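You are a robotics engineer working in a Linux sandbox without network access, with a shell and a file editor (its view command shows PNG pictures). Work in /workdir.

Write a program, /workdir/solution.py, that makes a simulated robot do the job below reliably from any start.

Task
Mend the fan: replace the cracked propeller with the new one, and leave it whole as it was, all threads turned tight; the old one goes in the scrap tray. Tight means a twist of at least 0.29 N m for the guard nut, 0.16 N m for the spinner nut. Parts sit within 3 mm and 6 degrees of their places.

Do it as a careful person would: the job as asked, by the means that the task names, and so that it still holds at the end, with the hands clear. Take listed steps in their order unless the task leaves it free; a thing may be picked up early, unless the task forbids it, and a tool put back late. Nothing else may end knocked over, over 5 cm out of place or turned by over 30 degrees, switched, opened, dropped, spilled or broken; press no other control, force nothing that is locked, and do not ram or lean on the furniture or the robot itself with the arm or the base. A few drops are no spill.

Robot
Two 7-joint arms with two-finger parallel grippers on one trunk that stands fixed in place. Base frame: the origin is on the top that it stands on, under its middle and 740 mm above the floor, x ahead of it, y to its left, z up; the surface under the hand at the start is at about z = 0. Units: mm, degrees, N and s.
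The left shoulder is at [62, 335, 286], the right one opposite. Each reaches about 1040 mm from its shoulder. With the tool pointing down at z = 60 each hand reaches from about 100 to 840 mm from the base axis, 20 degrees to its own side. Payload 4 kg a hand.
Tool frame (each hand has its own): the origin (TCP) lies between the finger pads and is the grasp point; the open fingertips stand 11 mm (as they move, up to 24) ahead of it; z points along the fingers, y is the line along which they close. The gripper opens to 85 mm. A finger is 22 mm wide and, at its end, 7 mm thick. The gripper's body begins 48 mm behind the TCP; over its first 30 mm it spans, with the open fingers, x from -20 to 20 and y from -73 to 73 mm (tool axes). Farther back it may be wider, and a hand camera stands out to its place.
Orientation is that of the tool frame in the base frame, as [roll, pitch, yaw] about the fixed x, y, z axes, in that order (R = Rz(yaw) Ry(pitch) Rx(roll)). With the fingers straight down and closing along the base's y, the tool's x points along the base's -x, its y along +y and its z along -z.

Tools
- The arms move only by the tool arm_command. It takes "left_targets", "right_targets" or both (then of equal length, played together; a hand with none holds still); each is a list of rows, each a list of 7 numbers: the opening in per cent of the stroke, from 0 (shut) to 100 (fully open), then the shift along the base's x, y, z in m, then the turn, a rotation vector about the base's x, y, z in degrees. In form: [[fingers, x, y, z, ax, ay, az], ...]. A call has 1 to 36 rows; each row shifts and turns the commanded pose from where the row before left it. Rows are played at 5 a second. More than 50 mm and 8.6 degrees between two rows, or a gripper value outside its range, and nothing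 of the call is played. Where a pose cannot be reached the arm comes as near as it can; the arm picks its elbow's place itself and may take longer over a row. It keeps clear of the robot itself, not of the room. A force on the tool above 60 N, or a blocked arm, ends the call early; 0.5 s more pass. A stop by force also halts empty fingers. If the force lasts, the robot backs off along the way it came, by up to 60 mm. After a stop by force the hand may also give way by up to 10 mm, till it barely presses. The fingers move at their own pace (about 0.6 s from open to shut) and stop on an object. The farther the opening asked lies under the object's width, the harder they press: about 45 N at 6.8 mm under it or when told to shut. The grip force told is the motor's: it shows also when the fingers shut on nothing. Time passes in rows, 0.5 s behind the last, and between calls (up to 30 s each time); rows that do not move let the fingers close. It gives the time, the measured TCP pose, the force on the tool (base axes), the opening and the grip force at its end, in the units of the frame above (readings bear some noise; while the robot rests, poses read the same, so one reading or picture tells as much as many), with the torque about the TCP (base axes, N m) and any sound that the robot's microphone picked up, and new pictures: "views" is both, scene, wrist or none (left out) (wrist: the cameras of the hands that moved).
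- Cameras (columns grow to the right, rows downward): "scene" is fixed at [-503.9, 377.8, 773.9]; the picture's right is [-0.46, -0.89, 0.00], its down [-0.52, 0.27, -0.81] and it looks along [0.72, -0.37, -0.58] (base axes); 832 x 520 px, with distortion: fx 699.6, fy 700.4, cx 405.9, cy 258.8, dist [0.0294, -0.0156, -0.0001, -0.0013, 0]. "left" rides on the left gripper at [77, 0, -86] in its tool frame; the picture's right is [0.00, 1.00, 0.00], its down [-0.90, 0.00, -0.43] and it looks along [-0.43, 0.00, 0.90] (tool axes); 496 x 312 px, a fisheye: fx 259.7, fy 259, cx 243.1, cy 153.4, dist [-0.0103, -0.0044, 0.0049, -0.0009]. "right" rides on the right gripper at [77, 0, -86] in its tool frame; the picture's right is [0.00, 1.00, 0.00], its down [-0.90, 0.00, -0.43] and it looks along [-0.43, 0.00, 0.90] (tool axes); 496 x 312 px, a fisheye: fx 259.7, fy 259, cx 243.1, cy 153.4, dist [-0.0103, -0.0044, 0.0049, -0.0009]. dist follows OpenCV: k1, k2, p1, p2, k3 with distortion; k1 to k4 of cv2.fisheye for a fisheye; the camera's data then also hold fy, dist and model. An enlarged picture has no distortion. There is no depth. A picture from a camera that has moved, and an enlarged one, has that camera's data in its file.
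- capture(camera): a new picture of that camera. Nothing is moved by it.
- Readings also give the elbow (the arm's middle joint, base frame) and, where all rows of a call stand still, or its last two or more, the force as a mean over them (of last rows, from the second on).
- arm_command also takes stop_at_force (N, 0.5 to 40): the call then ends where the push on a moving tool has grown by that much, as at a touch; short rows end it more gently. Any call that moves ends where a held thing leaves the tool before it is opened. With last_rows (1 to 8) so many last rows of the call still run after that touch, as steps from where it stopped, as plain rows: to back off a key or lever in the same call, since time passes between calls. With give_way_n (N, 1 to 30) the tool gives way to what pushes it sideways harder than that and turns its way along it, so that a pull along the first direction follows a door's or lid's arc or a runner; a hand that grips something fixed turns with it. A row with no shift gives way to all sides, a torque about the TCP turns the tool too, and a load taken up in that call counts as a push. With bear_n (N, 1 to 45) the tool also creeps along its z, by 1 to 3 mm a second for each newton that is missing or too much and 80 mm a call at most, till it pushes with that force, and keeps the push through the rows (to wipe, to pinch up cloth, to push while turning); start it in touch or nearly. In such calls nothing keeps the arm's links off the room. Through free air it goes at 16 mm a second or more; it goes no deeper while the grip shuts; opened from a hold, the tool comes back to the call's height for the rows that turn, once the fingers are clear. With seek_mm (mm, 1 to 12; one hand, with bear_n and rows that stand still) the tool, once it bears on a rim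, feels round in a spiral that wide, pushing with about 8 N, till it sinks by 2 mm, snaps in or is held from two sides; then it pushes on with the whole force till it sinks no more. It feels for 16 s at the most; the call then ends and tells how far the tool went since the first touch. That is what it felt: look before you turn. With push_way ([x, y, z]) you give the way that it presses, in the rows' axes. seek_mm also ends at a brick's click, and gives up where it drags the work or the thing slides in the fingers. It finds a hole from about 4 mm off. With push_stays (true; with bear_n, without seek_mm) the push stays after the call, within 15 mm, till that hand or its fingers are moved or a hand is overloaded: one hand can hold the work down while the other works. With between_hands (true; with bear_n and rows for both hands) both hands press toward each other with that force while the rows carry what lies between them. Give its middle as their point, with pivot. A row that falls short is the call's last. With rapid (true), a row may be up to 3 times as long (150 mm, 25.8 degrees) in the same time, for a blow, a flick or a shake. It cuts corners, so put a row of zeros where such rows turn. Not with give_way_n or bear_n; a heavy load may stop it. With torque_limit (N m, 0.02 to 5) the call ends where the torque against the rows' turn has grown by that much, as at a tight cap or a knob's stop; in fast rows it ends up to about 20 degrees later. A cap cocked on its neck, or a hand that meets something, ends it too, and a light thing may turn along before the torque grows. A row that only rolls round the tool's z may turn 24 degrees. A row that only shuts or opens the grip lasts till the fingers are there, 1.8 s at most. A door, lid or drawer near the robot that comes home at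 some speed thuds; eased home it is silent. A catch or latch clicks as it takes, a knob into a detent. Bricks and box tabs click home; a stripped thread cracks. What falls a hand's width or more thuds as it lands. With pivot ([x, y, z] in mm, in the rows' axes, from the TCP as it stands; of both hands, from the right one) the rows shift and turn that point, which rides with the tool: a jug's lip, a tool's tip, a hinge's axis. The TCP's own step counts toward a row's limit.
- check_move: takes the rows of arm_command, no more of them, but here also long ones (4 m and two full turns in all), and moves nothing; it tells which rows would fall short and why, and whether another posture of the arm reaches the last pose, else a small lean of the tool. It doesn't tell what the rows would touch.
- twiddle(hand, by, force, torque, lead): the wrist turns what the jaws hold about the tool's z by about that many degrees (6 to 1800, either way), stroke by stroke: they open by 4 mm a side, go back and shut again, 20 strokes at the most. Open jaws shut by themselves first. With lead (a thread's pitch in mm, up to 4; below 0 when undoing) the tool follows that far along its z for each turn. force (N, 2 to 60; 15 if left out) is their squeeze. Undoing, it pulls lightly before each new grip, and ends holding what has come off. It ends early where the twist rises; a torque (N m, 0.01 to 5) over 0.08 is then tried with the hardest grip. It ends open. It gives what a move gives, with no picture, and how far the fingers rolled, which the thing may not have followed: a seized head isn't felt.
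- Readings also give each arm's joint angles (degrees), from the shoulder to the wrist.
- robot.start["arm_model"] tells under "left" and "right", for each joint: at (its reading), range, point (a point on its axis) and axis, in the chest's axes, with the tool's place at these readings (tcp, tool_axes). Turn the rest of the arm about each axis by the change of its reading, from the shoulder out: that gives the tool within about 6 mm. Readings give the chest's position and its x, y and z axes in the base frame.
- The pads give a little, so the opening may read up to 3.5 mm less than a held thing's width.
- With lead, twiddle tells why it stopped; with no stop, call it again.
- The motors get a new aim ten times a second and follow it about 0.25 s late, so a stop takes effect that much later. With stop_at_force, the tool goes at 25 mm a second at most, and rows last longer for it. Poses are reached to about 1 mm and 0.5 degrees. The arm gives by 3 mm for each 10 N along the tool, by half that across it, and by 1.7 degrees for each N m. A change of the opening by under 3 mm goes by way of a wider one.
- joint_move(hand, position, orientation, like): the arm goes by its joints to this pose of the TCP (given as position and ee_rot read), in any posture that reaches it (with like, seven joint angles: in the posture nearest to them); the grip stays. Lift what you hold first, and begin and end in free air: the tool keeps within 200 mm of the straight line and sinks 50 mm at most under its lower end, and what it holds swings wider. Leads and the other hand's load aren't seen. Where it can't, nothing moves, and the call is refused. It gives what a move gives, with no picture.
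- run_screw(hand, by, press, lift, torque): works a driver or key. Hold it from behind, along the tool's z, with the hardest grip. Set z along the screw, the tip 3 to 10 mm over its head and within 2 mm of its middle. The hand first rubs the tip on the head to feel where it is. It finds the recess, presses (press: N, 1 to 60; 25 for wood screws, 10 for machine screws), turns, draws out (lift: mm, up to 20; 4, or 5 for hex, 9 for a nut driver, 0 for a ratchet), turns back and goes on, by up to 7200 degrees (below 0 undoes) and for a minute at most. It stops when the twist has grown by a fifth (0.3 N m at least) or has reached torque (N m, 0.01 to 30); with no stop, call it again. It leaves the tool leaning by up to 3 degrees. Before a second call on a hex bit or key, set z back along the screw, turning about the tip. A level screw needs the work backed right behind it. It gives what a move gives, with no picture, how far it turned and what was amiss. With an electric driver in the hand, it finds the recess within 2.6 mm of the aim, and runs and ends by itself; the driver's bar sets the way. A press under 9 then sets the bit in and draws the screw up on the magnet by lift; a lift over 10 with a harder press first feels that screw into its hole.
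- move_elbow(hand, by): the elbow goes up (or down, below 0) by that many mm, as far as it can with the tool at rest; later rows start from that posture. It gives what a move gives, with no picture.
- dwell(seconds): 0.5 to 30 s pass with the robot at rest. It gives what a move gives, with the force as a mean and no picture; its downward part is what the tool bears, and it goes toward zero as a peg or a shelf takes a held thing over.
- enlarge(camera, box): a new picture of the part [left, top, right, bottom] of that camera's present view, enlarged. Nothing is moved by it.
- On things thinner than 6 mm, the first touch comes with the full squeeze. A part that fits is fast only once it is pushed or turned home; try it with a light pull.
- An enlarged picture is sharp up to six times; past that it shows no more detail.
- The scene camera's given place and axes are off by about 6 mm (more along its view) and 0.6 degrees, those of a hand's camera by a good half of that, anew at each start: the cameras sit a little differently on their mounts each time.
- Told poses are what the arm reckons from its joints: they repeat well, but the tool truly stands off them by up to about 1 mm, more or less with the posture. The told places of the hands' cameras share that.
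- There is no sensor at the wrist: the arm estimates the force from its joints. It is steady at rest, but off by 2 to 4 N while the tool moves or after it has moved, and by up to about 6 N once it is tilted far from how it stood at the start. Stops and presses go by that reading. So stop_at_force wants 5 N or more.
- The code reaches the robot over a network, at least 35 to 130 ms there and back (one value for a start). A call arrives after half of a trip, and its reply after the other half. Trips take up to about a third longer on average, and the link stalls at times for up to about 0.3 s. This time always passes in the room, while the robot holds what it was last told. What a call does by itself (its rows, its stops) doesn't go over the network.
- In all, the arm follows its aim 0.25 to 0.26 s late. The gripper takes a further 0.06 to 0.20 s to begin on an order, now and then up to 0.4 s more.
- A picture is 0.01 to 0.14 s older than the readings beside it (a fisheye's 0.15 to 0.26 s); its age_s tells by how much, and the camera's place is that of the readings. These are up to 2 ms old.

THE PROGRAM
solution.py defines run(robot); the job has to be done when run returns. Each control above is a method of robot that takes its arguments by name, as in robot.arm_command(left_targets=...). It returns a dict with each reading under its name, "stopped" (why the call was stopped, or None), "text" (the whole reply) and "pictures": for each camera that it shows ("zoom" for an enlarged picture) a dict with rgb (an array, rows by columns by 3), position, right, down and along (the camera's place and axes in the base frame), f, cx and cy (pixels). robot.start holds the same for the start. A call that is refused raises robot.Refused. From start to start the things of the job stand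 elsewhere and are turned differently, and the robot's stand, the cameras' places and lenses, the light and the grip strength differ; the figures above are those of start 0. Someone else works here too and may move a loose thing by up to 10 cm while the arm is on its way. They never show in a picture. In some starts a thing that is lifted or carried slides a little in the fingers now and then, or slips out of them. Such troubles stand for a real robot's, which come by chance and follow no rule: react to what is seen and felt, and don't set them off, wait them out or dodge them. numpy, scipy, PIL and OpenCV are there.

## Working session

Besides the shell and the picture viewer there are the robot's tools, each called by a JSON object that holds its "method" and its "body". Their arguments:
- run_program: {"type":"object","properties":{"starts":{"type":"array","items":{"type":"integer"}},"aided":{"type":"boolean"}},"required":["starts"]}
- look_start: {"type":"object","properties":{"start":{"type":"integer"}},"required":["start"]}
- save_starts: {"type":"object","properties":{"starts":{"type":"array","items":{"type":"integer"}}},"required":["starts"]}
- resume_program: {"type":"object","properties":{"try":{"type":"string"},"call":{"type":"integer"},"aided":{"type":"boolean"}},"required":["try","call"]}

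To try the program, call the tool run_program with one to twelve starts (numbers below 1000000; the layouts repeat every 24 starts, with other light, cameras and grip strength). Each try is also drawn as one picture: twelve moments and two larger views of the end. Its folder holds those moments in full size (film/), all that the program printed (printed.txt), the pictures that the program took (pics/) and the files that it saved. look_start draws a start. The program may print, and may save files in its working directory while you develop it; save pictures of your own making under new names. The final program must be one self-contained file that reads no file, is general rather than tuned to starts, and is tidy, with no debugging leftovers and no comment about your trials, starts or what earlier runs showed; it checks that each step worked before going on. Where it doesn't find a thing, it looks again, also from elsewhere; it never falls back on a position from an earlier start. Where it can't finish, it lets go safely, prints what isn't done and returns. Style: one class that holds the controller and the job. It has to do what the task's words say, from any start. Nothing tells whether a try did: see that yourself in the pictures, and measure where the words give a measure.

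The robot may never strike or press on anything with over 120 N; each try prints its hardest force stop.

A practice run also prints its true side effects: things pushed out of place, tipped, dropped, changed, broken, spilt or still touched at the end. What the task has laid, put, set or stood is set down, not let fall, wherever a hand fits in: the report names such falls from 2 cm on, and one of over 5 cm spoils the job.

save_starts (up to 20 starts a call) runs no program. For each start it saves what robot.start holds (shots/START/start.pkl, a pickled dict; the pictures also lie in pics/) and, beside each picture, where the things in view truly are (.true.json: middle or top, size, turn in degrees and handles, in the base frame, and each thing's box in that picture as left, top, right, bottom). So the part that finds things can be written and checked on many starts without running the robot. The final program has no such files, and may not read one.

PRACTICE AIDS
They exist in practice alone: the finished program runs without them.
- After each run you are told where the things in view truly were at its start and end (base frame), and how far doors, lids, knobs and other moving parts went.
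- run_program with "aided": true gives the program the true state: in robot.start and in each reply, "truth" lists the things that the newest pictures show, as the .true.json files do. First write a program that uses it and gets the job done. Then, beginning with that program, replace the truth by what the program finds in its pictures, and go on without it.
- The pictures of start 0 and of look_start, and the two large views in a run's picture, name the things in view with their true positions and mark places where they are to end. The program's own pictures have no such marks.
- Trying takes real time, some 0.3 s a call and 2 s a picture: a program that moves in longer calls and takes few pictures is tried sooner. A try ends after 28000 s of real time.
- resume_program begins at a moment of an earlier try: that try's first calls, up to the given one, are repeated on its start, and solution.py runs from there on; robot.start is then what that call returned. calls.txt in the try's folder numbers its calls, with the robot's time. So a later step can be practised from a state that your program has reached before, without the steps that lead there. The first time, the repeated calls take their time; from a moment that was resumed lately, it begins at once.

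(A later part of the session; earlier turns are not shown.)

{"method": "run_program", "body": {"starts": [142,144,146,148,150,152,154,156,158,161,163,165], "aided": true}}

```text
start 142: the program ran to its end; ended at 954 s after 353 calls; force stops 0; side effects: none; picture: runs/041_start142/film.png
truly, at the start (base frame, mm): lower wire guard middle [160.0, 150.0, 90.0], turned -90.0 degrees; new propeller middle [83.0, -177.0, 13.0], turned 106.0 degrees; domed wire guard middle [160.0, 150.0, 137.0], turned -90.0 degrees; guard nut middle [160.0, 150.0, 79.0], turned -90.0 degrees; spinner nut middle [160.0, 150.0, 135.0], turned -90.0 degrees; rim pin middle [232.0, 78.0, 111.0], turned -90.0 degrees; rim pin middle [232.0, 222.0, 111.0], turned -90.0 degrees; rim pin middle [88.0, 222.0, 111.0], turned -90.0 degrees; rim pin middle [88.0, 78.0, 111.0], turned -90.0 degrees; cracked propeller middle [157.0, 145.0, 107.0], turned -90.0 degrees; scrap top [313.0, -155.0, 4.0], turned -105.0 degrees; leaflet middle [393.0, 247.0, 133.0], turned -82.0 degrees; scrap tray middle [313.0, -155.0, 15.0], turned -105.0 degrees
truly, at the end (base frame, mm): lower wire guard middle [160.0, 150.0, 90.0], turned -90.0 degrees; new propeller middle [165.0, 148.0, 107.0], turned 8.0 degrees; domed wire guard middle [160.0, 150.0, 137.0], turned -90.0 degrees; guard nut middle [160.0, 150.0, 79.0], turned -98.0 degrees; spinner nut middle [160.0, 150.0, 135.0], turned 105.0 degrees; rim pin middle [232.0, 78.0, 111.0], turned -90.0 degrees; rim pin middle [232.0, 222.0, 111.0], turned -90.0 degrees; rim pin middle [88.0, 222.0, 111.0], turned -91.0 degrees; rim pin middle [88.0, 78.0, 111.0], turned -90.0 degrees; cracked propeller middle [309.0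, -156.0, 17.0], turned -133.0 degrees; scrap top [313.0, -155.0, 4.0], turned -105.0 degrees; leaflet middle [393.0, 247.0, 133.0], turned -82.0 degrees
The fan is mended.
calls 353 pics 40 t 954.2 dev drops 0

start 144: the program ran to its end; ended at 900 s after 345 calls; force stops 0; side effects: none; picture: runs/041_start144/film.png
truly, at the start (base frame, mm): lower wire guard middle [160.0, 50.0, 90.0], turned -90.0 degrees; new propeller middle [66.0, -162.0, 13.0], turned 22.0 degrees; domed wire guard middle [160.0, 50.0, 137.0], turned -90.0 degrees; guard nut middle [160.0, 50.0, 79.0], turned -90.0 degrees; spinner nut middle [160.0, 50.0, 135.0], turned -90.0 degrees; rim pin middle [232.0, -22.0, 111.0], turned -90.0 degrees; rim pin middle [232.0, 122.0, 111.0], turned -90.0 degrees; rim pin middle [88.0, 122.0, 111.0], turned -90.0 degrees; rim pin middle [88.0, -22.0, 111.0], turned -90.0 degrees; cracked propeller middle [157.0, 45.0, 107.0], turned -90.0 degrees; scrap top [300.0, -189.0, 4.0], turned -78.0 degrees; leaflet middle [452.0, 170.0, 133.0], turned -78.0 degrees; scrap tray middle [300.0, -189.0, 15.0], turned -78.0 degrees
truly, at the end (base frame, mm): lower wire guard middle [160.0, 50.0, 90.0], turned -90.0 degrees; new propeller middle [162.0, 55.0, 107.0], turned 99.0 degrees; domed wire guard middle [160.0, 50.0, 137.0], turned -90.0 degrees; guard nut middle [160.0, 50.0, 79.0], turned -97.0 degrees; spinner nut middle [160.0, 50.0, 135.0], turned 105.0 degrees; rim pin middle [232.0, -22.0, 111.0], turned -90.0 degrees; rim pin middle [232.0, 122.0, 111.0], turned -90.0 degrees; rim pin middle [88.0, 122.0, 111.0], turned -90.0 degrees; rim pin middle [88.0, -22.0, 111.0], turned -90.0 degrees; cracked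 propeller middle [294.0, -191.0, 17.0], turned -134.0 degrees; scrap top [300.0, -189.0, 4.0], turned -78.0 degrees; scrap tray middle [300.0, -189.0, 15.0], turned -78.0 degrees
The fan is mended.
calls 345 pics 39 t 899.6 dev drops 0

start 146: the program ran to its end; ended at 907 s after 347 calls; force stops 0; side effects: none; picture: runs/041_start146/film.png
truly, at the start (base frame, mm): lower wire guard middle [160.0, 50.0, 90.0], turned -90.0 degrees; new propeller middle [18.0, -167.0, 13.0], turned -14.0 degrees; domed wire guard middle [160.0, 50.0, 137.0], turned -90.0 degrees; guard nut middle [160.0, 50.0, 79.0], turned -90.0 degrees; spinner nut middle [160.0, 50.0, 135.0], turned -90.0 degrees; rim pin middle [232.0, -22.0, 111.0], turned -90.0 degrees; rim pin middle [232.0, 122.0, 111.0], turned -90.0 degrees; rim pin middle [88.0, 122.0, 111.0], turned -90.0 degrees; rim pin middle [88.0, -22.0, 111.0], turned -90.0 degrees; cracked propeller middle [157.0, 45.0, 107.0], turned -90.0 degrees; scrap top [244.0, -281.0, 4.0], turned -66.0 degrees; leaflet middle [438.0, 297.0, 133.0], turned -82.0 degrees; scrap tray middle [244.0, -281.0, 15.0], turned -66.0 degrees
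truly, at the end (base frame, mm): lower wire guard middle [160.0, 50.0, 90.0], turned -90.0 degrees; new propeller middle [166.0, 51.0, 107.0], turned 42.0 degrees; domed wire guard middle [160.0, 50.0, 137.0], turned -90.0 degrees; guard nut middle [160.0, 50.0, 79.0], turned -101.0 degrees; spinner nut middle [160.0, 50.0, 135.0], turned 87.0 degrees; rim pin middle [232.0, -22.0, 111.0], turned -90.0 degrees; rim pin middle [232.0, 122.0, 111.0], turned -90.0 degrees; rim pin middle [88.0, 122.0, 111.0], turned -90.0 degrees; rim pin middle [88.0, -22.0, 111.0], turned -90.0 degrees; cracked propeller middle [244.0, -286.0, 17.0], turned -95.0 degrees; scrap top [244.0, -281.0, 4.0], turned -66.0 degrees; leaflet middle [438.0, 297.0, 133.0], turned -82.0 degrees; scrap tray middle [244.0, -281.0, 15.0], turned -66.0 degrees
The fan is mended.
calls 347 pics 40 t 907.3 dev drops 0

start 148: the program ran to its end; ended at 796 s after 413 calls; force stops 0; side effects: none; picture: runs/041_start148/film.png
truly, at the start (base frame, mm): lower wire guard middle [160.0, 50.0, 90.0], turned -90.0 degrees; new propeller middle [50.0, -190.0, 13.0], turned 102.0 degrees; domed wire guard middle [160.0, 50.0, 137.0], turned -90.0 degrees; guard nut middle [160.0, 50.0, 79.0], turned -90.0 degrees; spinner nut middle [160.0, 50.0, 135.0], turned -90.0 degrees; rim pin middle [232.0, -22.0, 111.0], turned -90.0 degrees; rim pin middle [232.0, 122.0, 111.0], turned -90.0 degrees; rim pin middle [88.0, 122.0, 111.0], turned -90.0 degrees; rim pin middle [88.0, -22.0, 111.0], turned -90.0 degrees; cracked propeller middle [157.0, 45.0, 107.0], turned -90.0 degrees; scrap top [287.0, -172.0, 4.0], turned -61.0 degrees; leaflet middle [492.0, 298.0, 133.0],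 turned -92.0 degrees; scrap tray middle [287.0, -172.0, 15.0], turned -61.0 degrees
truly, at the end (base frame, mm): lower wire guard middle [160.0, 50.0, 90.0], turned -90.0 degrees; new propeller middle [50.0, -190.0, 13.0], turned 102.0 degrees; domed wire guard middle [160.0, 51.0, 143.0], turned -88.0 degrees; guard nut middle [160.0, 50.0, 79.0], turned -90.0 degrees; spinner nut middle [160.0, 50.0, 135.0], turned -90.0 degrees; rim pin middle [327.0, 19.0, 14.0], turned 128.0 degrees; rim pin middle [270.0, 267.0, 14.0], turned -49.0 degrees; rim pin middle [275.0, 186.0, 14.0], turned -157.0 degrees; rim pin middle [220.0, 222.0, 14.0], turned -61.0 degrees; cracked propeller middle [157.0, 45.0, 107.0], turned -90.0 degrees; scrap top [287.0, -172.0, 4.0], turned -61.0 degrees; leaflet middle [492.0, 298.0, 133.0], turned -92.0 degrees
take the dome off: the dome slipped from the fingers
recover the dome: the dome is not in sight
recover the dome: the dome is not in sight
recover the dome: the dome is not in sight
recover the dome: the dome is not in sight
recover the dome: the dome is not in sight
Not done: recover the dome and what follows. Not on the fan: new propeller, dome, pin 1, pin 2, pin 3, pin 4.
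calls 413 pics 128 t 795.9 dev drops 0

start 150: the program ran to its end; ended at 1070 s after 427 calls; force stops 0; side effects: none; picture: runs/041_start150/film.png
truly, at the start (base frame, mm): lower wire guard middle [160.0, -150.0, 90.0], turned -90.0 degrees; new propeller middle [51.0, -520.0, 13.0], turned 23.0 degrees; domed wire guard middle [160.0, -150.0, 137.0], turned -90.0 degrees; guard nut middle [160.0, -150.0, 79.0], turned -90.0 degrees; spinner nut middle [160.0, -150.0, 135.0], turned -90.0 degrees; rim pin middle [232.0, -222.0, 111.0], turned -90.0 degrees; rim pin middle [232.0, -78.0, 111.0], turned -90.0 degrees; rim pin middle [88.0, -78.0, 111.0], turned -90.0 degrees; rim pin middle [88.0, -222.0, 111.0], turned -90.0 degrees; cracked propeller middle [157.0, -155.0, 107.0], turned -90.0 degrees; scrap top [345.0, -422.0, 4.0], turned -63.0 degrees; leaflet middle [428.0, -18.0, 133.0], turned -102.0 degrees; scrap tray middle [345.0, -422.0, 15.0], turned -63.0 degrees
truly, at the end (base frame, mm): lower wire guard middle [160.0, -150.0, 90.0], turned -90.0 degrees; new propeller middle [156.0, -147.0, 107.0], turned 174.0 degrees; domed wire guard middle [160.0, -150.0, 137.0], turned -90.0 degrees; guard nut middle [160.0, -150.0, 79.0], turned -99.0 degrees; spinner nut middle [160.0, -150.0, 135.0], turned -93.0 degrees; rim pin middle [232.0, -222.0, 111.0], turned -90.0 degrees; rim pin middle [232.0, -78.0, 111.0], turned -90.0 degrees; rim pin middle [88.0, -78.0, 111.0], turned 19.0 degrees; rim pin middle [88.0, -222.0, 111.0], turned -90.0 degrees; cracked propeller middle [340.0, -420.0, 17.0], turned -170.0 degrees; scrap top [345.0, -422.0, 4.0], turned -63.0 degrees; scrap tray middle [345.0, -422.0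, 15.0], turned -63.0 degrees
take the pin 2 off: the pin 2 slipped from the fingers
recover the pin 2: the fingers did not shut on the pin 2
look the fan over: the dome does not show in its place
The fan is mended.
calls 427 pics 52 t 1070.2 dev drops 0

start 152: the program ran to its end; ended at 913 s after 343 calls; force stops 0; side effects: none; picture: runs/041_start152/film.png
truly, at the start (base frame, mm): lower wire guard middle [160.0, 50.0, 90.0], turned -90.0 degrees; new propeller middle [67.0, -187.0, 13.0], turned 102.0 degrees; domed wire guard middle [160.0, 50.0, 137.0], turned -90.0 degrees; guard nut middle [160.0, 50.0, 79.0], turned -90.0 degrees; spinner nut middle [160.0, 50.0, 135.0], turned -90.0 degrees; rim pin middle [232.0, -22.0, 111.0], turned -90.0 degrees; rim pin middle [232.0, 122.0, 111.0], turned -90.0 degrees; rim pin middle [88.0, 122.0, 111.0], turned -90.0 degrees; rim pin middle [88.0, -22.0, 111.0], turned -90.0 degrees; cracked propeller middle [157.0, 45.0, 107.0], turned -90.0 degrees; scrap top [294.0, -220.0, 4.0], turned -117.0 degrees; leaflet middle [460.0, 372.0, 133.0], turned -95.0 degrees; scrap tray middle [294.0, -220.0, 15.0], turned -117.0 degrees
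truly, at the end (base frame, mm): lower wire guard middle [160.0, 50.0, 90.0], turned -90.0 degrees; new propeller middle [165.0, 47.0, 107.0], turned 0.0 degrees; domed wire guard middle [160.0, 50.0, 137.0], turned -90.0 degrees; guard nut middle [160.0, 50.0, 79.0], turned -101.0 degrees; spinner nut middle [160.0, 50.0, 135.0], turned 106.0 degrees; rim pin middle [232.0, -22.0, 111.0], turned -90.0 degrees; rim pin middle [232.0, 122.0, 111.0], turned -90.0 degrees; rim pin middle [88.0, 122.0, 111.0], turned -90.0 degrees; rim pin middle [88.0, -22.0, 111.0], turned -90.0 degrees; cracked propeller middle [288.0, -222.0, 17.0], turned -140.0 degrees; scrap top [294.0, -220.0, 4.0], turned -117.0 degrees; leaflet middle [460.0, 372.0, 133.0], turned -95.0 degrees; scrap tray middle [294.0, -220.0, 15.0], turned -117.0 degrees
The fan is mended.
calls 343 pics 39 t 913.3 dev drops 0

start 154: the program ran to its end; ended at 1040 s after 430 calls; force stops 0; side effects: none; picture: runs/041_start154/film.png
truly, at the start (base frame, mm): lower wire guard middle [160.0, 150.0, 90.0], turned -90.0 degrees; new propeller middle [54.0, -158.0, 13.0], turned 100.0 degrees; domed wire guard middle [160.0, 150.0, 137.0], turned -90.0 degrees; guard nut middle [160.0, 150.0, 79.0], turned -90.0 degrees; spinner nut middle [160.0, 150.0, 135.0], turned -90.0 degrees; rim pin middle [232.0, 78.0, 111.0], turned -90.0 degrees; rim pin middle [232.0, 222.0, 111.0], turned -90.0 degrees; rim pin middle [88.0, 222.0, 111.0], turned -90.0 degrees; rim pin middle [88.0, 78.0, 111.0], turned -90.0 degrees; cracked propeller middle [157.0, 145.0, 107.0], turned -90.0 degrees; scrap top [281.0, -162.0, 4.0], turned -78.0 degrees; leaflet middle [417.0, 476.0,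 133.0], turned -81.0 degrees; scrap tray middle [281.0, -162.0, 15.0], turned -78.0 degrees
truly, at the end (base frame, mm): lower wire guard middle [160.0, 150.0, 90.0], turned -90.0 degrees; new propeller middle [155.0, 152.0, 107.0], turned -172.0 degrees; domed wire guard middle [160.0, 150.0, 137.0], turned -90.0 degrees; guard nut middle [160.0, 150.0, 79.0], turned -113.0 degrees; spinner nut middle [160.0, 150.0, 135.0], turned 108.0 degrees; rim pin middle [232.0, 78.0, 111.0], turned -90.0 degrees; rim pin middle [232.0, 222.0, 111.0], turned 95.0 degrees; rim pin middle [88.0, 222.0, 111.0], turned -90.0 degrees; rim pin middle [88.0, 78.0, 111.0], turned -90.0 degrees; cracked propeller middle [277.0, -166.0, 17.0], turned -130.0 degrees; scrap top [281.0, -162.0, 4.0], turned -78.0 degrees; leaflet middle [417.0, 476.0, 133.0], turned -81.0 degrees
put the pin 1 on: the pin 1 does not stand where it did
The fan is mended.
calls 430 pics 53 t 1040.0 dev drops 0

start 156: the program ran to its end; ended at 917 s after 352 calls; force stops 0; side effects: none; picture: runs/041_start156/film.png
truly, at the start (base frame, mm): lower wire guard middle [160.0, -150.0, 90.0], turned -90.0 degrees; new propeller middle [81.0, -533.0, 13.0], turned 81.0 degrees; domed wire guard middle [160.0, -150.0, 137.0], turned -90.0 degrees; guard nut middle [160.0, -150.0, 79.0], turned -90.0 degrees; spinner nut middle [160.0, -150.0, 135.0], turned -90.0 degrees; rim pin middle [232.0, -222.0, 111.0], turned -90.0 degrees; rim pin middle [232.0, -78.0, 111.0], turned -90.0 degrees; rim pin middle [88.0, -78.0, 111.0], turned -90.0 degrees; rim pin middle [88.0, -222.0, 111.0], turned -90.0 degrees; cracked propeller middle [157.0, -155.0, 107.0], turned -90.0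 degrees; scrap top [315.0, -412.0, 4.0], turned -114.0 degrees; leaflet middle [469.0, 47.0, 133.0], turned -80.0 degrees; scrap tray middle [315.0, -412.0, 15.0], turned -114.0 degrees; torch middle [530.0, -650.0, 22.0], turned -65.0 degrees
truly, at the end (base frame, mm): lower wire guard middle [160.0, -150.0, 90.0], turned -90.0 degrees; new propeller middle [155.0, -152.0, 107.0], turned -134.0 degrees; domed wire guard middle [160.0, -150.0, 137.0], turned -90.0 degrees; guard nut middle [160.0, -150.0, 79.0], turned -102.0 degrees; spinner nut middle [160.0, -150.0, 135.0], turned -96.0 degrees; rim pin middle [232.0, -222.0, 111.0], turned -90.0 degrees; rim pin middle [232.0, -78.0, 111.0], turned -76.0 degrees; rim pin middle [88.0, -78.0, 111.0], turned -90.0 degrees; rim pin middle [88.0, -222.0, 111.0], turned -90.0 degrees; cracked propeller middle [311.0, -411.0, 17.0], turned -169.0 degrees; scrap top [315.0, -412.0, 4.0], turned -114.0 degrees; scrap tray middle [315.0, -412.0, 15.0], turned -114.0 degrees
The fan is mended.
calls 352 pics 40 t 917.2 dev drops 0

start 158: the program ran to its end; ended at 1244 s after 512 calls; force stops 0; side effects: none; picture: runs/041_start158/film.png
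truly, at the start (base frame, mm): lower wire guard middle [160.0, 50.0, 90.0], turned -90.0 degrees; new propeller middle [20.0, -169.0, 13.0], turned -168.0 degrees; domed wire guard middle [160.0, 50.0, 137.0], turned -90.0 degrees; guard nut middle [160.0, 50.0, 79.0], turned -90.0 degrees; spinner nut middle [160.0, 50.0, 135.0], turned -90.0 degrees; rim pin middle [232.0, -22.0, 111.0], turned -90.0 degrees; rim pin middle [232.0, 122.0, 111.0], turned -90.0 degrees; rim pin middle [88.0, 122.0, 111.0], turned -90.0 degrees; rim pin middle [88.0, -22.0, 111.0], turned -90.0 degrees; cracked propeller middle [157.0, 45.0, 107.0], turned -90.0 degrees; scrap top [248.0, -204.0, 4.0], turned -108.0 degrees; leaflet middle [440.0, 354.0, 133.0], turned -110.0 degrees; scrap tray middle [248.0, -204.0, 15.0], turned -108.0 degrees
truly, at the end (base frame, mm): lower wire guard middle [160.0, 50.0, 90.0], turned -90.0 degrees; new propeller middle [158.0, 45.0, 107.0], turned -87.0 degrees; domed wire guard middle [160.0, 50.0, 137.0], turned -90.0 degrees; guard nut middle [160.0, 50.0, 79.0], turned -100.0 degrees; spinner nut middle [160.0, 50.0, 135.0], turned 102.0 degrees; rim pin middle [232.0, -22.0, 111.0], turned -90.0 degrees; rim pin middle [232.0, 122.0, 111.0], turned -50.0 degrees; rim pin middle [88.0, 122.0, 111.0], turned -105.0 degrees; rim pin middle [88.0, -22.0, 111.0], turned -90.0 degrees; cracked propeller middle [261.0, -194.0, 17.0], turned -130.0 degrees; scrap top [266.0, -191.0, 4.0], turned -108.0 degrees; leaflet middle [440.0, 354.0, 133.0], turned -110.0 degrees
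put the pin 1 on: the pin 1 does not stand where it did
recover the pin 1: the fingers did not shut on the pin 1
recover the pin 1: the fingers did not shut on the pin 1
The fan is mended.
calls 512 pics 64 t 1243.6 dev drops 0

start 161: the program ran to its end; ended at 936 s after 345 calls; force stops 0; side effects: none; picture: runs/041_start161/film.png
truly, at the start (base frame, mm): lower wire guard middle [160.0, 150.0, 90.0], turned -90.0 degrees; new propeller middle [78.0, -164.0, 13.0], turned -44.0 degrees; domed wire guard middle [160.0, 150.0, 137.0], turned -90.0 degrees; guard nut middle [160.0, 150.0, 79.0], turned -90.0 degrees; spinner nut middle [160.0, 150.0, 135.0], turned -90.0 degrees; rim pin middle [232.0, 78.0, 111.0], turned -90.0 degrees; rim pin middle [232.0, 222.0, 111.0], turned -90.0 degrees; rim pin middle [88.0, 222.0, 111.0], turned -90.0 degrees; rim pin middle [88.0, 78.0, 111.0], turned -90.0 degrees; cracked propeller middle [157.0, 145.0, 107.0], turned -90.0 degrees; scrap top [349.0, -67.0, 4.0], turned -90.0 degrees; leaflet middle [478.0, 413.0, 133.0], turned -92.0 degrees; scrap tray middle [349.0, -67.0, 15.0], turned -90.0 degrees
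truly, at the end (base frame, mm): lower wire guard middle [160.0, 150.0, 90.0], turned -90.0 degrees; new propeller middle [158.0, 145.0, 107.0], turned -82.0 degrees; domed wire guard middle [160.0, 150.0, 137.0], turned -90.0 degrees; guard nut middle [160.0, 150.0, 79.0], turned -103.0 degrees; spinner nut middle [160.0, 150.0, 135.0], turned 91.0 degrees; rim pin middle [232.0, 78.0, 111.0], turned -105.0 degrees; rim pin middle [232.0, 222.0, 111.0], turned -90.0 degrees; rim pin middle [88.0, 222.0, 111.0], turned -90.0 degrees; rim pin middle [88.0, 78.0, 111.0], turned -90.0 degrees; cracked propeller middle [344.0, -70.0, 17.0], turned -125.0 degrees; scrap top [349.0, -67.0, 4.0], turned -90.0 degrees; leaflet middle [478.0, 413.0, 133.0], turned -92.0 degrees
The fan is mended.
calls 345 pics 39 t 936.2 dev drops 0

start 163: the program ran to its end; ended at 970 s after 358 calls; force stops 0; side effects: none; picture: runs/041_start163/film.png
truly, at the start (base frame, mm): lower wire guard middle [160.0, -150.0, 90.0], turned -90.0 degrees; new propeller middle [138.0, -557.0, 13.0], turned -80.0 degrees; domed wire guard middle [160.0, -150.0, 137.0], turned -90.0 degrees; guard nut middle [160.0, -150.0, 79.0], turned -90.0 degrees; spinner nut middle [160.0, -150.0, 135.0], turned -90.0 degrees; rim pin middle [232.0, -222.0, 111.0], turned -90.0 degrees; rim pin middle [232.0, -78.0, 111.0], turned -90.0 degrees; rim pin middle [88.0, -78.0, 111.0], turned -90.0 degrees; rim pin middle [88.0, -222.0, 111.0], turned -90.0 degrees; cracked propeller middle [157.0, -155.0, 107.0], turned -90.0 degrees; scrap top [241.0, -321.0, 4.0], turned -70.0 degrees; leaflet middle [399.0, 194.0, 133.0], turned -90.0 degrees; torch middle [530.0, -650.0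, 22.0], turned -65.0 degrees
truly, at the end (base frame, mm): lower wire guard middle [160.0, -150.0, 90.0], turned -90.0 degrees; new propeller middle [165.0, -153.0, 107.0], turned 4.0 degrees; domed wire guard middle [160.0, -150.0, 137.0], turned -90.0 degrees; guard nut middle [160.0, -150.0, 79.0], turned -101.0 degrees; spinner nut middle [160.0, -150.0, 135.0], turned -94.0 degrees; rim pin middle [232.0, -222.0, 111.0], turned -90.0 degrees; rim pin middle [232.0, -78.0, 111.0], turned -90.0 degrees; rim pin middle [88.0, -78.0, 111.0], turned -90.0 degrees; rim pin middle [88.0, -222.0, 111.0], turned -90.0 degrees; cracked propeller middle [235.0, -320.0, 17.0], turned -164.0 degrees; scrap top [241.0, -321.0, 4.0], turned -70.0 degrees; leaflet middle [399.0, 194.0, 133.0], turned -90.0 degrees
The fan is mended.
calls 358 pics 39 t 970.2 dev drops 0

start 165: the program ran to its end; ended at 973 s after 357 calls; force stops 0; side effects: none; picture: runs/041_start165/film.png
truly, at the start (base frame, mm): lower wire guard middle [190.0, -100.0, 90.0], turned 90.0 degrees; new propeller middle [367.0, -159.0, 13.0], turned -75.0 degrees; domed wire guard middle [190.0, -100.0, 137.0], turned 90.0 degrees; guard nut middle [190.0, -100.0, 79.0], turned 90.0 degrees; spinner nut middle [190.0, -100.0, 135.0], turned 90.0 degrees; rim pin middle [118.0, -28.0, 111.0], turned 90.0 degrees; rim pin middle [118.0, -172.0, 111.0], turned 90.0 degrees; rim pin middle [262.0, -172.0, 111.0], turned 90.0 degrees; rim pin middle [262.0, -28.0, 111.0], turned 90.0 degrees; cracked propeller middle [193.0, -95.0, 107.0], turned 90.0 degrees; scrap top [197.0, 125.0, 4.0], turned 67.0 degrees; scrap tray middle [197.0, 125.0, 15.0], turned 67.0 degrees
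truly, at the end (base frame, mm): lower wire guard middle [190.0, -100.0, 90.0], turned 90.0 degrees; new propeller middle [195.0, -103.0, 107.0], turned -1.0 degrees; domed wire guard middle [190.0, -100.0, 137.0], turned 90.0 degrees; guard nut middle [190.0, -100.0, 79.0], turned 81.0 degrees; spinner nut middle [190.0, -100.0, 135.0], turned 107.0 degrees; rim pin middle [118.0, -28.0, 111.0], turned 90.0 degrees; rim pin middle [118.0, -172.0, 111.0], turned 90.0 degrees; rim pin middle [262.0, -172.0, 111.0], turned 90.0 degrees; rim pin middle [262.0, -28.0, 111.0], turned 90.0 degrees; cracked propeller middle [196.0, 131.0, 17.0], turned 137.0 degrees; scrap top [197.0, 125.0, 4.0], turned 67.0 degrees
The fan is mended.
calls 357 pics 39 t 972.7 dev drops 0
```

```bash
cd /workdir; wc -l p1_vision.py p2_job.py p3_dev.py; cat build.sh; ls runs | tail -15; ls runs/041_start148 | head -30
```

```text
  389 p1_vision.py
 1175 p2_job.py
  116 p3_dev.py
 1680 total
#!/bin/bash
# build.sh final | dev [state.pkl [count]]   env: DROP="{'pin':.5,'most':3}" SEED=1
cd /workdir
if [ "$1" = final ]; then cat p1_vision.py p2_job.py > solution.py
else (cat p1_vision.py p2_job.py p3_dev.py; echo "RESUME, COUNT, DROP, SEED = '$2', ${3:-999}, ${DROP:-dict()}, ${SEED:-0}") > solution.py; fi
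python3 -m py_compile solution.py && wc -l solution.py
038_start88
039_start121
040_start123
041_start142
041_start144
041_start146
041_start148
041_start150
041_start152
041_start154
041_start156
041_start158
041_start161
041_start163
041_start165
calls.txt
film
film.png
log.txt
look001.pkl
look001.png
look002.pkl
look002.png
look003.pkl
look003.png
look004.pkl
look004.png
look005.pkl
look005.png
look006.pkl
look006.png
look007.pkl
look007.png
look008.pkl
look008.png
look009.pkl
look009.png
look010.pkl
look010.png
look011.pkl
look011.png
look012.pkl
look012.png
look013.pkl
look013.png
```

```bash
cd /workdir; cat p1_vision.py
```

```text
"""Mends the cabin fan: swaps its cracked propeller for the new one and rebuilds it."""
from collections import Counter, namedtuple
from contextlib import suppress
from functools import partial
from itertools import combinations, product
from types import SimpleNamespace

import cv2
import numpy as np
from scipy.ndimage import gaussian_filter1d, maximum_filter
from scipy.optimize import least_squares
from scipy.spatial.transform import Rotation as Rot

# Lengths are in mm and angles in degrees. A profile lists (radius, height) of a round part.
KNOB_RADIUS, KNOB_TOP = 21.0, 167.5
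PIN_RADIUS, PIN_TOP = 7.9, 123.0
PIN_CIRCLE = 101.8
NUT_RADIUS = 14.8
BORE_RADIUS = 3.5
TRAY_SIDE = 192.0
FINGER_ROW = 186


def wrap(angle, period=360):
    return (angle + period / 2) % period - period / 2


def heading(v):
    return float(np.degrees(np.arctan2(v[1], v[0])))


def unit(angle):
    return np.array([np.cos(np.radians(angle)), np.sin(np.radians(angle))])


def norm(v):
    return float(np.linalg.norm(v))


def at(xy, z):
    return np.array([xy[0], xy[1], z], float)


def down(yaw, tilt=0.0, roll=0.0):
    """Fingers down with the camera side towards yaw; tilt swings the fingers to that side, roll across it."""
    return Rot.from_euler('ZXY', [yaw, 180, tilt], degrees=True) * Rot.from_euler('x', roll, degrees=True)


def frame(x, z):
    return Rot.from_matrix(np.column_stack([x, np.cross(z, x), z]))


def project(pic, points):
    """Pixels of base-frame points in a picture; points out of its field land far outside."""
    q = np.asarray(points, float) - pic['position']
    x, y, z = q @ pic['right'], q @ pic['down'], q @ pic['along']
    r = np.hypot(x, y) + 1e-9
    angle = np.arctan2(r, z)
    k = pic.get('dist')
    if pic.get('model') == 'fisheye':
        gain = angle * (1 + sum(c * angle ** (2 * i + 2) for i, c in enumerate(k))) / r
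    else:
        gain = 1 / np.maximum(z, 1e-6)
        if k is not None and len(k):
            gain = gain * (1 + k[0] * (r * gain) ** 2 + k[1] * (r * gain) ** 4)
    uv = np.stack([pic['f'] * gain * x + pic['cx'], pic.get('fy', pic['f']) * gain * y + pic['cy']], -1)
    return np.where((angle < (1.1 if pic.get('model') == 'fisheye' else 0.8))[..., None], uv, -1e4)


def white_balance(rgb):
    """Gains that turn a picture's pale parts grey."""
    pixels = rgb.reshape(-1, 3).astype(np.float32)
    top = pixels.max(1)
    pale = pixels[(top > 90) & (top < 250) & (np.ptp(pixels, axis=1) < 0.25 * top)]
    grey = np.median(pale / pale.mean(1, keepdims=True), axis=0) if len(pale) > 500 else np.ones(3)
    return (1 / grey).astype(np.float32)


def sample(pic, xy, z):
    """Colours that a picture shows at a grid of points on the level z, and which of them it shows."""
    uv = project(pic, np.dstack([xy, np.full(xy.shape[:2], z)])).astype(np.float32)
    rows, columns = pic['rgb'].shape[:2]
    seen = (uv[..., 0] > 1) & (uv[..., 0] < columns - 2) & (uv[..., 1] > 1) & (uv[..., 1] < rows - 2)
    rgb = cv2.remap(pic['rgb'].astype(np.float32), uv[..., 0], uv[..., 1], cv2.INTER_LINEAR)
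    return rgb * pic['gains'] * seen[..., None], seen


def grid(centre, half, step):
    offsets = np.arange(-half, half + step / 2, step)
    return np.stack(np.meshgrid(centre[0] + offsets, centre[1] + offsets), -1)


def plan_view(pic, centre, half, z, step):
    """The picture laid on the level z: the cells' colours, and their x and y."""
    xy = grid(centre, half, step)
    return sample(pic, xy, z)[0], xy


def coloured(rgb, colour):
    """Mask of a colour: orange (knob, pins), lemon (new propeller), ochre (old one), warm, red or pale."""
    r, g, b = rgb[..., 0], rgb[..., 1], rgb[..., 2]
    if colour == 'red':
        return (r - np.maximum(g, b) > 0.3 * r + 6) & (g - b < 0.3 * (r - b))
    if colour == 'pale':
        return (np.ptp(rgb, axis=-1) < 0.16 * rgb.max(-1)) & (g > 70)
    if colour == 'ochre':
        return coloured(rgb, 'warm') & ~coloured(rgb, 'lemon')
    hue = 60 * (g - b) / np.maximum(r - b, 1)
    low, high, purity = {'orange': (28, 50.5, 0.4), 'lemon': (46, 68, 0.5), 'warm': (28, 68, 0.3)}[colour]
    glare = (r > 232) & (hue < 68)  # it makes all of them yellower
    return (hue > low) & ((hue < high) | glare) & (r - b > purity * r + 6)


def warmth(rgb):
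    return rgb[..., 0] - rgb[..., 2]


def blobs(mask, xy, least):
    """The patches of a mask that cover at least so many mm2, as arrays of their cells' x and y."""
    step = xy[0, 1, 0] - xy[0, 0, 0]
    count, labels, stats, _ = cv2.connectedComponentsWithStats(mask.astype(np.uint8))
    return [xy[labels == i] for i in range(1, count) if stats[i, cv2.CC_STAT_AREA] * step ** 2 >= least]


def opened(mask, cells):
    kernel = cv2.getStructuringElement(cv2.MORPH_ELLIPSE, (cells, cells))
    return cv2.morphologyEx(mask.astype(np.uint8), cv2.MORPH_OPEN, kernel) > 0


def ring_mean(image, step, inner, outer, weight=None):
    """For each cell, the image's mean over a ring round it, if wanted weighted by the bearing."""
    x, y = np.moveaxis(grid((0, 0), step * np.ceil(outer / step), step), -1, 0)
    ring = (np.hypot(x, y) >= inner) & (np.hypot(x, y) <= outer)
    kernel = ring / ring.sum() * (weight(np.arctan2(y, x)) if weight else 1)
    return cv2.filter2D(image.astype(np.float32), -1, kernel.astype(np.float32), borderType=cv2.BORDER_CONSTANT)


def peaks(score, xy, least, apart):
    """Places where a score is the highest for so many cells round, the best first."""
    top = (score >= least) & (score == maximum_filter(score, 2 * apart + 1))
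    return xy[top][np.argsort(-score[top])][:12]


def fit_circle(points):
    """Middle, radius and median miss of the circle through 2-D points, ignoring stray ones."""
    mean, keep = points.mean(0), np.ones(len(points), bool)
    p = points - mean
    for _ in range(5):
        a, b, c = np.linalg.lstsq(np.column_stack([2 * p[keep], np.ones(keep.sum())]),
                                  (p[keep] ** 2).sum(1), rcond=None)[0]
        radius = np.sqrt(max(c + a * a + b * b, 0))
        miss = abs(np.linalg.norm(p - (a, b), axis=1) - radius)
        keep = miss <= 2.5 * np.median(miss)
    return mean + (a, b), radius, np.median(miss)


def trace_rim(pic, middle, radius, z, bearings, shade):
    """Middle of the circle of about that radius along which shade falls off outwards, or None."""
    for play in (0.4, 0.2):
        radii = radius * np.linspace(1 - play, 1 + play, int(200 * play))
        xy = middle + unit(bearings).T[:, None] * radii[:, None]
        rgb, seen = sample(pic, xy, z)
        edge = gaussian_filter1d(shade(rgb), 3, axis=1, order=1, mode='nearest').argmin(1)
        middle, size, miss = fit_circle(xy[np.arange(len(xy)), edge])
    scale = max(radius, 7)
    return middle if seen.all() and abs(size - radius) < 0.17 * scale and miss < 0.035 * scale else None


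def nearest(places, near, reach):
    places = [place for place in places if place is not None and norm(place - near) <= reach]
    return min(places, key=lambda place: norm(place - near), default=None)


def find_round(pic, near, reach, radius, z, colour):
    """Axes of the upright round parts of a colour that have their top edge on the level z.

    Only the half of the outline away from the camera is traced: the rest is the part's side.
    """
    step = radius / 8
    rgb, xy = plan_view(pic, near, reach + 2 * radius, z, step)
    strength = warmth(rgb) * coloured(rgb, colour)
    score = ring_mean(strength, step, 0, radius) - ring_mean(strength, step, 1.4 * radius, 1.9 * radius)
    score /= ring_mean(rgb[..., 0], step, 0, radius) + 40
    found = []
    for guess in peaks(score, xy, 0.35, 12):
        away = heading(guess - pic['position'][:2])
        found.append(trace_rim(pic, guess, radius, z, away + np.arange(-100, 101, 4), warmth))
    return [axis for axis in found if axis is not None and norm(axis - near) <= reach]


def find_knob(pic, near, reach):
    return nearest(find_round(pic, near, reach, KNOB_RADIUS, KNOB_TOP, 'orange'), near, reach)


def find_pins(pic, axis):
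    """The pin heads that stand round the fan's axis, whole quarter turns apart."""
    heads = [head for head in find_round(pic, axis, PIN_CIRCLE + 13, PIN_RADIUS, PIN_TOP, 'orange')
             if norm(head - axis) > PIN_CIRCLE - 13]
    return max(([head for head in heads if abs(wrap(heading(head - axis) - heading(first - axis), 90)) < 8]
                for first in heads), key=len, default=[])


def find_bores(pic, near, reach, z, colour):
    """Middles of the dark bores in plain tops of a colour on the level z, the clearest first."""
    step = 0.5
    rgb, xy = plan_view(pic, near, reach + 10, z, step)
    light = np.log(rgb.mean(2) + 10)
    top = ring_mean(light, step, 5, 9)
    unrest = np.sqrt(np.maximum(ring_mean(light ** 2, step, 5, 9) - top ** 2, 0))
    score = top - ring_mean(light, step, 0, BORE_RADIUS) - 2 * unrest
    score *= ring_mean(coloured(rgb, colour), step, 5, 9) > 0.85

    def darkness(rgb):
        light = np.log(rgb.mean(2) + 10)
        return np.minimum(light[:, -1:] - light, 0.25)

    found = [trace_rim(pic, guess, BORE_RADIUS, z, np.arange(0, 360, 6), darkness)
             for guess in peaks(score, xy, 0.06, 20)]
    return [bore for bore in found if bore is not None and norm(bore - near) <= reach]


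def find_lying_pins(pic, near, reach, z):
    """Pins that lie on their sides with their axes on the level z: (tip, direction of the head)."""
    step = max(0.2, reach / 250)
    rgb, xy = plan_view(pic, near, reach + 30, z, step)
    found = []
    for patch in blobs(opened(coloured(rgb, 'orange'), 3), xy, 190):
        offsets = patch - patch.mean(0)
        far = np.linalg.norm(offsets, axis=1)
        way = unit(heading(offsets[far > far.max() - 2.5].mean(0)))
        along, across = offsets @ way, offsets @ (-way[1], way[0])
        shank = abs(along - along.max() + 5) < 2.5
        if 24 < np.ptp(along) < 36 and 13 < np.ptp(across) < 24 and shank.any() and np.ptp(across[shank]) < 9.5:
            tip = patch.mean(0) + way * along.max()
            if norm(tip - near) <= reach:
                found.append((tip, heading(-way)))
    return found


def find_cap(pic, near, z):
    """Direction of the narrow end of the spinner nut, seen from above, if it lies on its side; else None."""
    rgb, xy = plan_view(pic, near, 26, z, 0.4)
    for patch in blobs(opened(coloured(rgb, 'red'), 5), xy, 300):
        _, sides, turn = cv2.minAreaRect(patch.astype(np.float32))
        if min(sides) < 0.82 * max(sides) < 30:
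            turn += 90 * (sides[0] > sides[1])
            along = patch @ unit(turn)
            return turn + 180 * ((along > along.max() - 4).sum() > (along < along.min() + 4).sum())
    return None


def find_lumps(pic, near, reach, z, size, colour):
    """Middles, on the level z, of the patches of a colour that are about so wide, whatever their shape."""
    step = size / 16
    rgb, xy = plan_view(pic, near, reach + 1.5 * size, z, step)
    mask = opened(~opened(~coloured(rgb, colour), 3), 9)
    middles = [patch.mean(0) for patch in blobs(mask, xy, 0.4 * size ** 2) if len(patch) * step ** 2 < 1.9 * size ** 2]
    return [middle for middle in middles if norm(middle - near) <= reach]


def crossing(rays):
    """The point that lies nearest to lines of sight, each given by two points, and its distance from them."""
    across = [np.eye(3) - np.outer(end - start, end - start) / norm(end - start) ** 2 for start, end in rays]
    point = np.linalg.solve(sum(across), sum(a @ start for a, (start, _) in zip(across, rays)))
    return point, max(norm(a @ (point - start)) for a, (start, _) in zip(across, rays))


def lug_contrast(pic, axis, z):
    """How much like a lug the ring round a guard looks on the level z: a row of half degrees for each quarter."""
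    xy = axis + unit(np.arange(0, 360, 0.5)).T[:, None] * np.linspace(PIN_CIRCLE - 1, PIN_CIRCLE + 5, 7)[:, None]
    rgb, seen = sample(pic, xy, z)
    light, seen = np.log(rgb.mean(2) + 10).mean(1), seen.all(1)
    contrast = (np.roll(light, 18) + np.roll(light, -18)) / 2 - light
    contrast *= seen & np.roll(seen, 18) & np.roll(seen, -18)
    return gaussian_filter1d(contrast, 5, mode='wrap').reshape(4, -1)


def find_lugs(pic, axis, z):
    """Bearing, to a quarter turn, of the dome's four lugs on the level z, or None."""
    score = lug_contrast(pic, axis, z).sum(0)
    return score.argmax() / 2 if score.max() > 1 else None


def stray_lugs(pic, axis, bearing):
    """Whether the fan shows at least three lugs beside the pins' holes, which lie at that bearing."""
    beside = abs(wrap(np.arange(0, 90, 0.5) - bearing, 90)) > 11
    return np.sort(lug_contrast(pic, axis, 107), axis=0)[1, beside].max() > 0.25


def quarter_turn(angles):
    """Mean of angles that repeat every 90 degrees."""
    return heading(sum(unit(4 * a) for a in angles)) / 4


def find_fan(pic):
    """Sightings of a guard's knob with pins round it: (number of pins, axis)."""
    return [(len(find_pins(pic, axis)), axis)
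            for axis in find_round(pic, (200, 0), 700, KNOB_RADIUS, KNOB_TOP, 'orange')]


def corrected(pic, fault):
    """The picture with its camera shifted and turned by fault, given in the camera's own axes."""
    axes = np.column_stack([pic['right'], pic['down'], pic['along']])
    turned = axes @ Rot.from_rotvec(fault[3:], degrees=True).as_matrix()
    return {**pic, 'position': pic['position'] + axes @ fault[:3],
            'right': turned[:, 0], 'down': turned[:, 1], 'along': turned[:, 2]}


def calibrate(pics, near):
    """Fits a hand camera's fault and the fan's axis and pin angle to several views of the fan."""
    marks = []
    for pic in pics:
        knob = find_knob(pic, near, 30)
        if knob is not None:
            marks.append((pic, at(knob, KNOB_TOP), None))
            marks += [(pic, at(head, PIN_TOP), heading(head - knob)) for head in find_pins(pic, knob)]
    angles = [angle for _, _, angle in marks if angle is not None]
    if len(angles) < 6 or len(marks) < len(angles) + 3:
        return None

    def misses(x):
        out = [x[:3] / 12, x[3:6] / 1.2]
        for pic, point, angle in marks:
            true = corrected(pic, x[:6])
            ray = sum(true[a] * ((point - pic['position']) @ pic[a]) for a in ('right', 'down', 'along'))
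            hit = (true['position'] + ray * (point[2] - true['position'][2]) / ray[2])[:2]
            if angle is None:
                out.append(2 * (hit - x[6:8]))
            else:
                out.append(hit - x[6:8] - PIN_CIRCLE * unit(angle - wrap(angle - x[8], 90)))
        return np.concatenate(out)

    fit = least_squares(misses, [0] * 6 + [*near, quarter_turn(angles)], loss='soft_l1', f_scale=0.5)
    if np.median(abs(fit.fun)) > 0.8:
        return None
    return fit.x[:6], fit.x[6:8], fit.x[8]


def find_tray(pic, near, reach):
    """Sightings of the red scrap tray: (how whole it shows, middle, direction of a side)."""
    rgb, xy = plan_view(pic, near, reach + 150, 25, 3.0)
    sightings = []
    for patch in blobs(opened(coloured(rgb, 'red'), 3), xy, 9000):
        middle, sides, turn = cv2.minAreaRect(patch.astype(np.float32))
        if max(sides) < 1.3 * TRAY_SIDE:
            sightings.append((1 - max(abs(side / TRAY_SIDE - 1) for side in sides), np.array(middle), turn))
    return sightings


def find_propellers(pic, near, reach, colour, foot=0.0):
    """Sightings of a propeller: (how well three even blades show, hub, direction of a blade)."""
    step = 2.0
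    rgb, xy = plan_view(pic, near, reach + 100, foot + 13, step)
    mask = opened(coloured(rgb, colour), 3)
    cos = ring_mean(mask, step, 28, 70, lambda bearing: np.cos(3 * bearing))
    sin = ring_mean(mask, step, 28, 70, lambda bearing: np.sin(3 * bearing))
    score = np.hypot(cos, sin) / 0.3 * ring_mean(mask, step, 0, 14) - ring_mean(mask, step, 86, 100)
    i = np.unravel_index(score.argmax(), score.shape)
    return [(float(score[i]), xy[i], heading((cos[i], sin[i])) / 3)] if score[i] > 0.4 else []


def upside_down(pic, hub):
    """Whether the new propeller lies on its face: the tips of its blades then sweep clockwise."""
    bearings = np.arange(0, 360, 2.0)
    root, tip = (np.exp(3j * np.radians(bearings)) @ coloured(sample(pic, xy, 13)[0], 'lemon').sum(1)
                 for xy in (hub + unit(bearings).T[:, None] * np.arange(radius, radius + 14, 2)[:, None]
                            for radius in (26, 60)))
    return np.angle(tip * root.conjugate(), deg=True) / 3 < -2


def bare_table(pic, xy):
    """The cells that a hand camera's picture shows as one stretch of bare table under it.

    The table's edge may fade against a wall, so long straight edges are drawn on past their ends.
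    """
    light = cv2.GaussianBlur(np.log(pic['rgb'].mean(2, dtype=np.float32) + 8), (0, 0), 1.3)
    slope = np.hypot(cv2.Sobel(light, cv2.CV_32F, 1, 0), cv2.Sobel(light, cv2.CV_32F, 0, 1)) / 8
    plain = (slope < 0.018) & coloured(pic['rgb'] * pic['gains'], 'pale')
    plain[FINGER_ROW:] = False
    bare = opened(sample({**pic, 'rgb': np.dstack([plain] * 3), 'gains': 1}, xy, 0)[0][..., 0] > 0.9, 9)
    bare = bare.astype(np.uint8)
    outline = cv2.dilate(bare, np.ones((5, 5), np.uint8)) - bare
    lines = cv2.HoughLinesP(outline, 1, np.pi / 360, 44, minLineLength=48, maxLineGap=2)
    for first, last in np.reshape([] if lines is None else lines, (-1, 2, 2)):
        more = np.round((last - first) * 50 / norm(last - first)).astype(int)
        cv2.line(bare, (first - more).tolist(), (last + more).tolist(), 0, 2)
    labels = cv2.connectedComponents(bare)[1]
    under = labels[(bare > 0) & (np.linalg.norm(xy - pic['position'][:2], axis=2) < 220)]
    return labels == np.bincount(under).argmax() if len(under) else np.zeros(bare.shape, bool)
```

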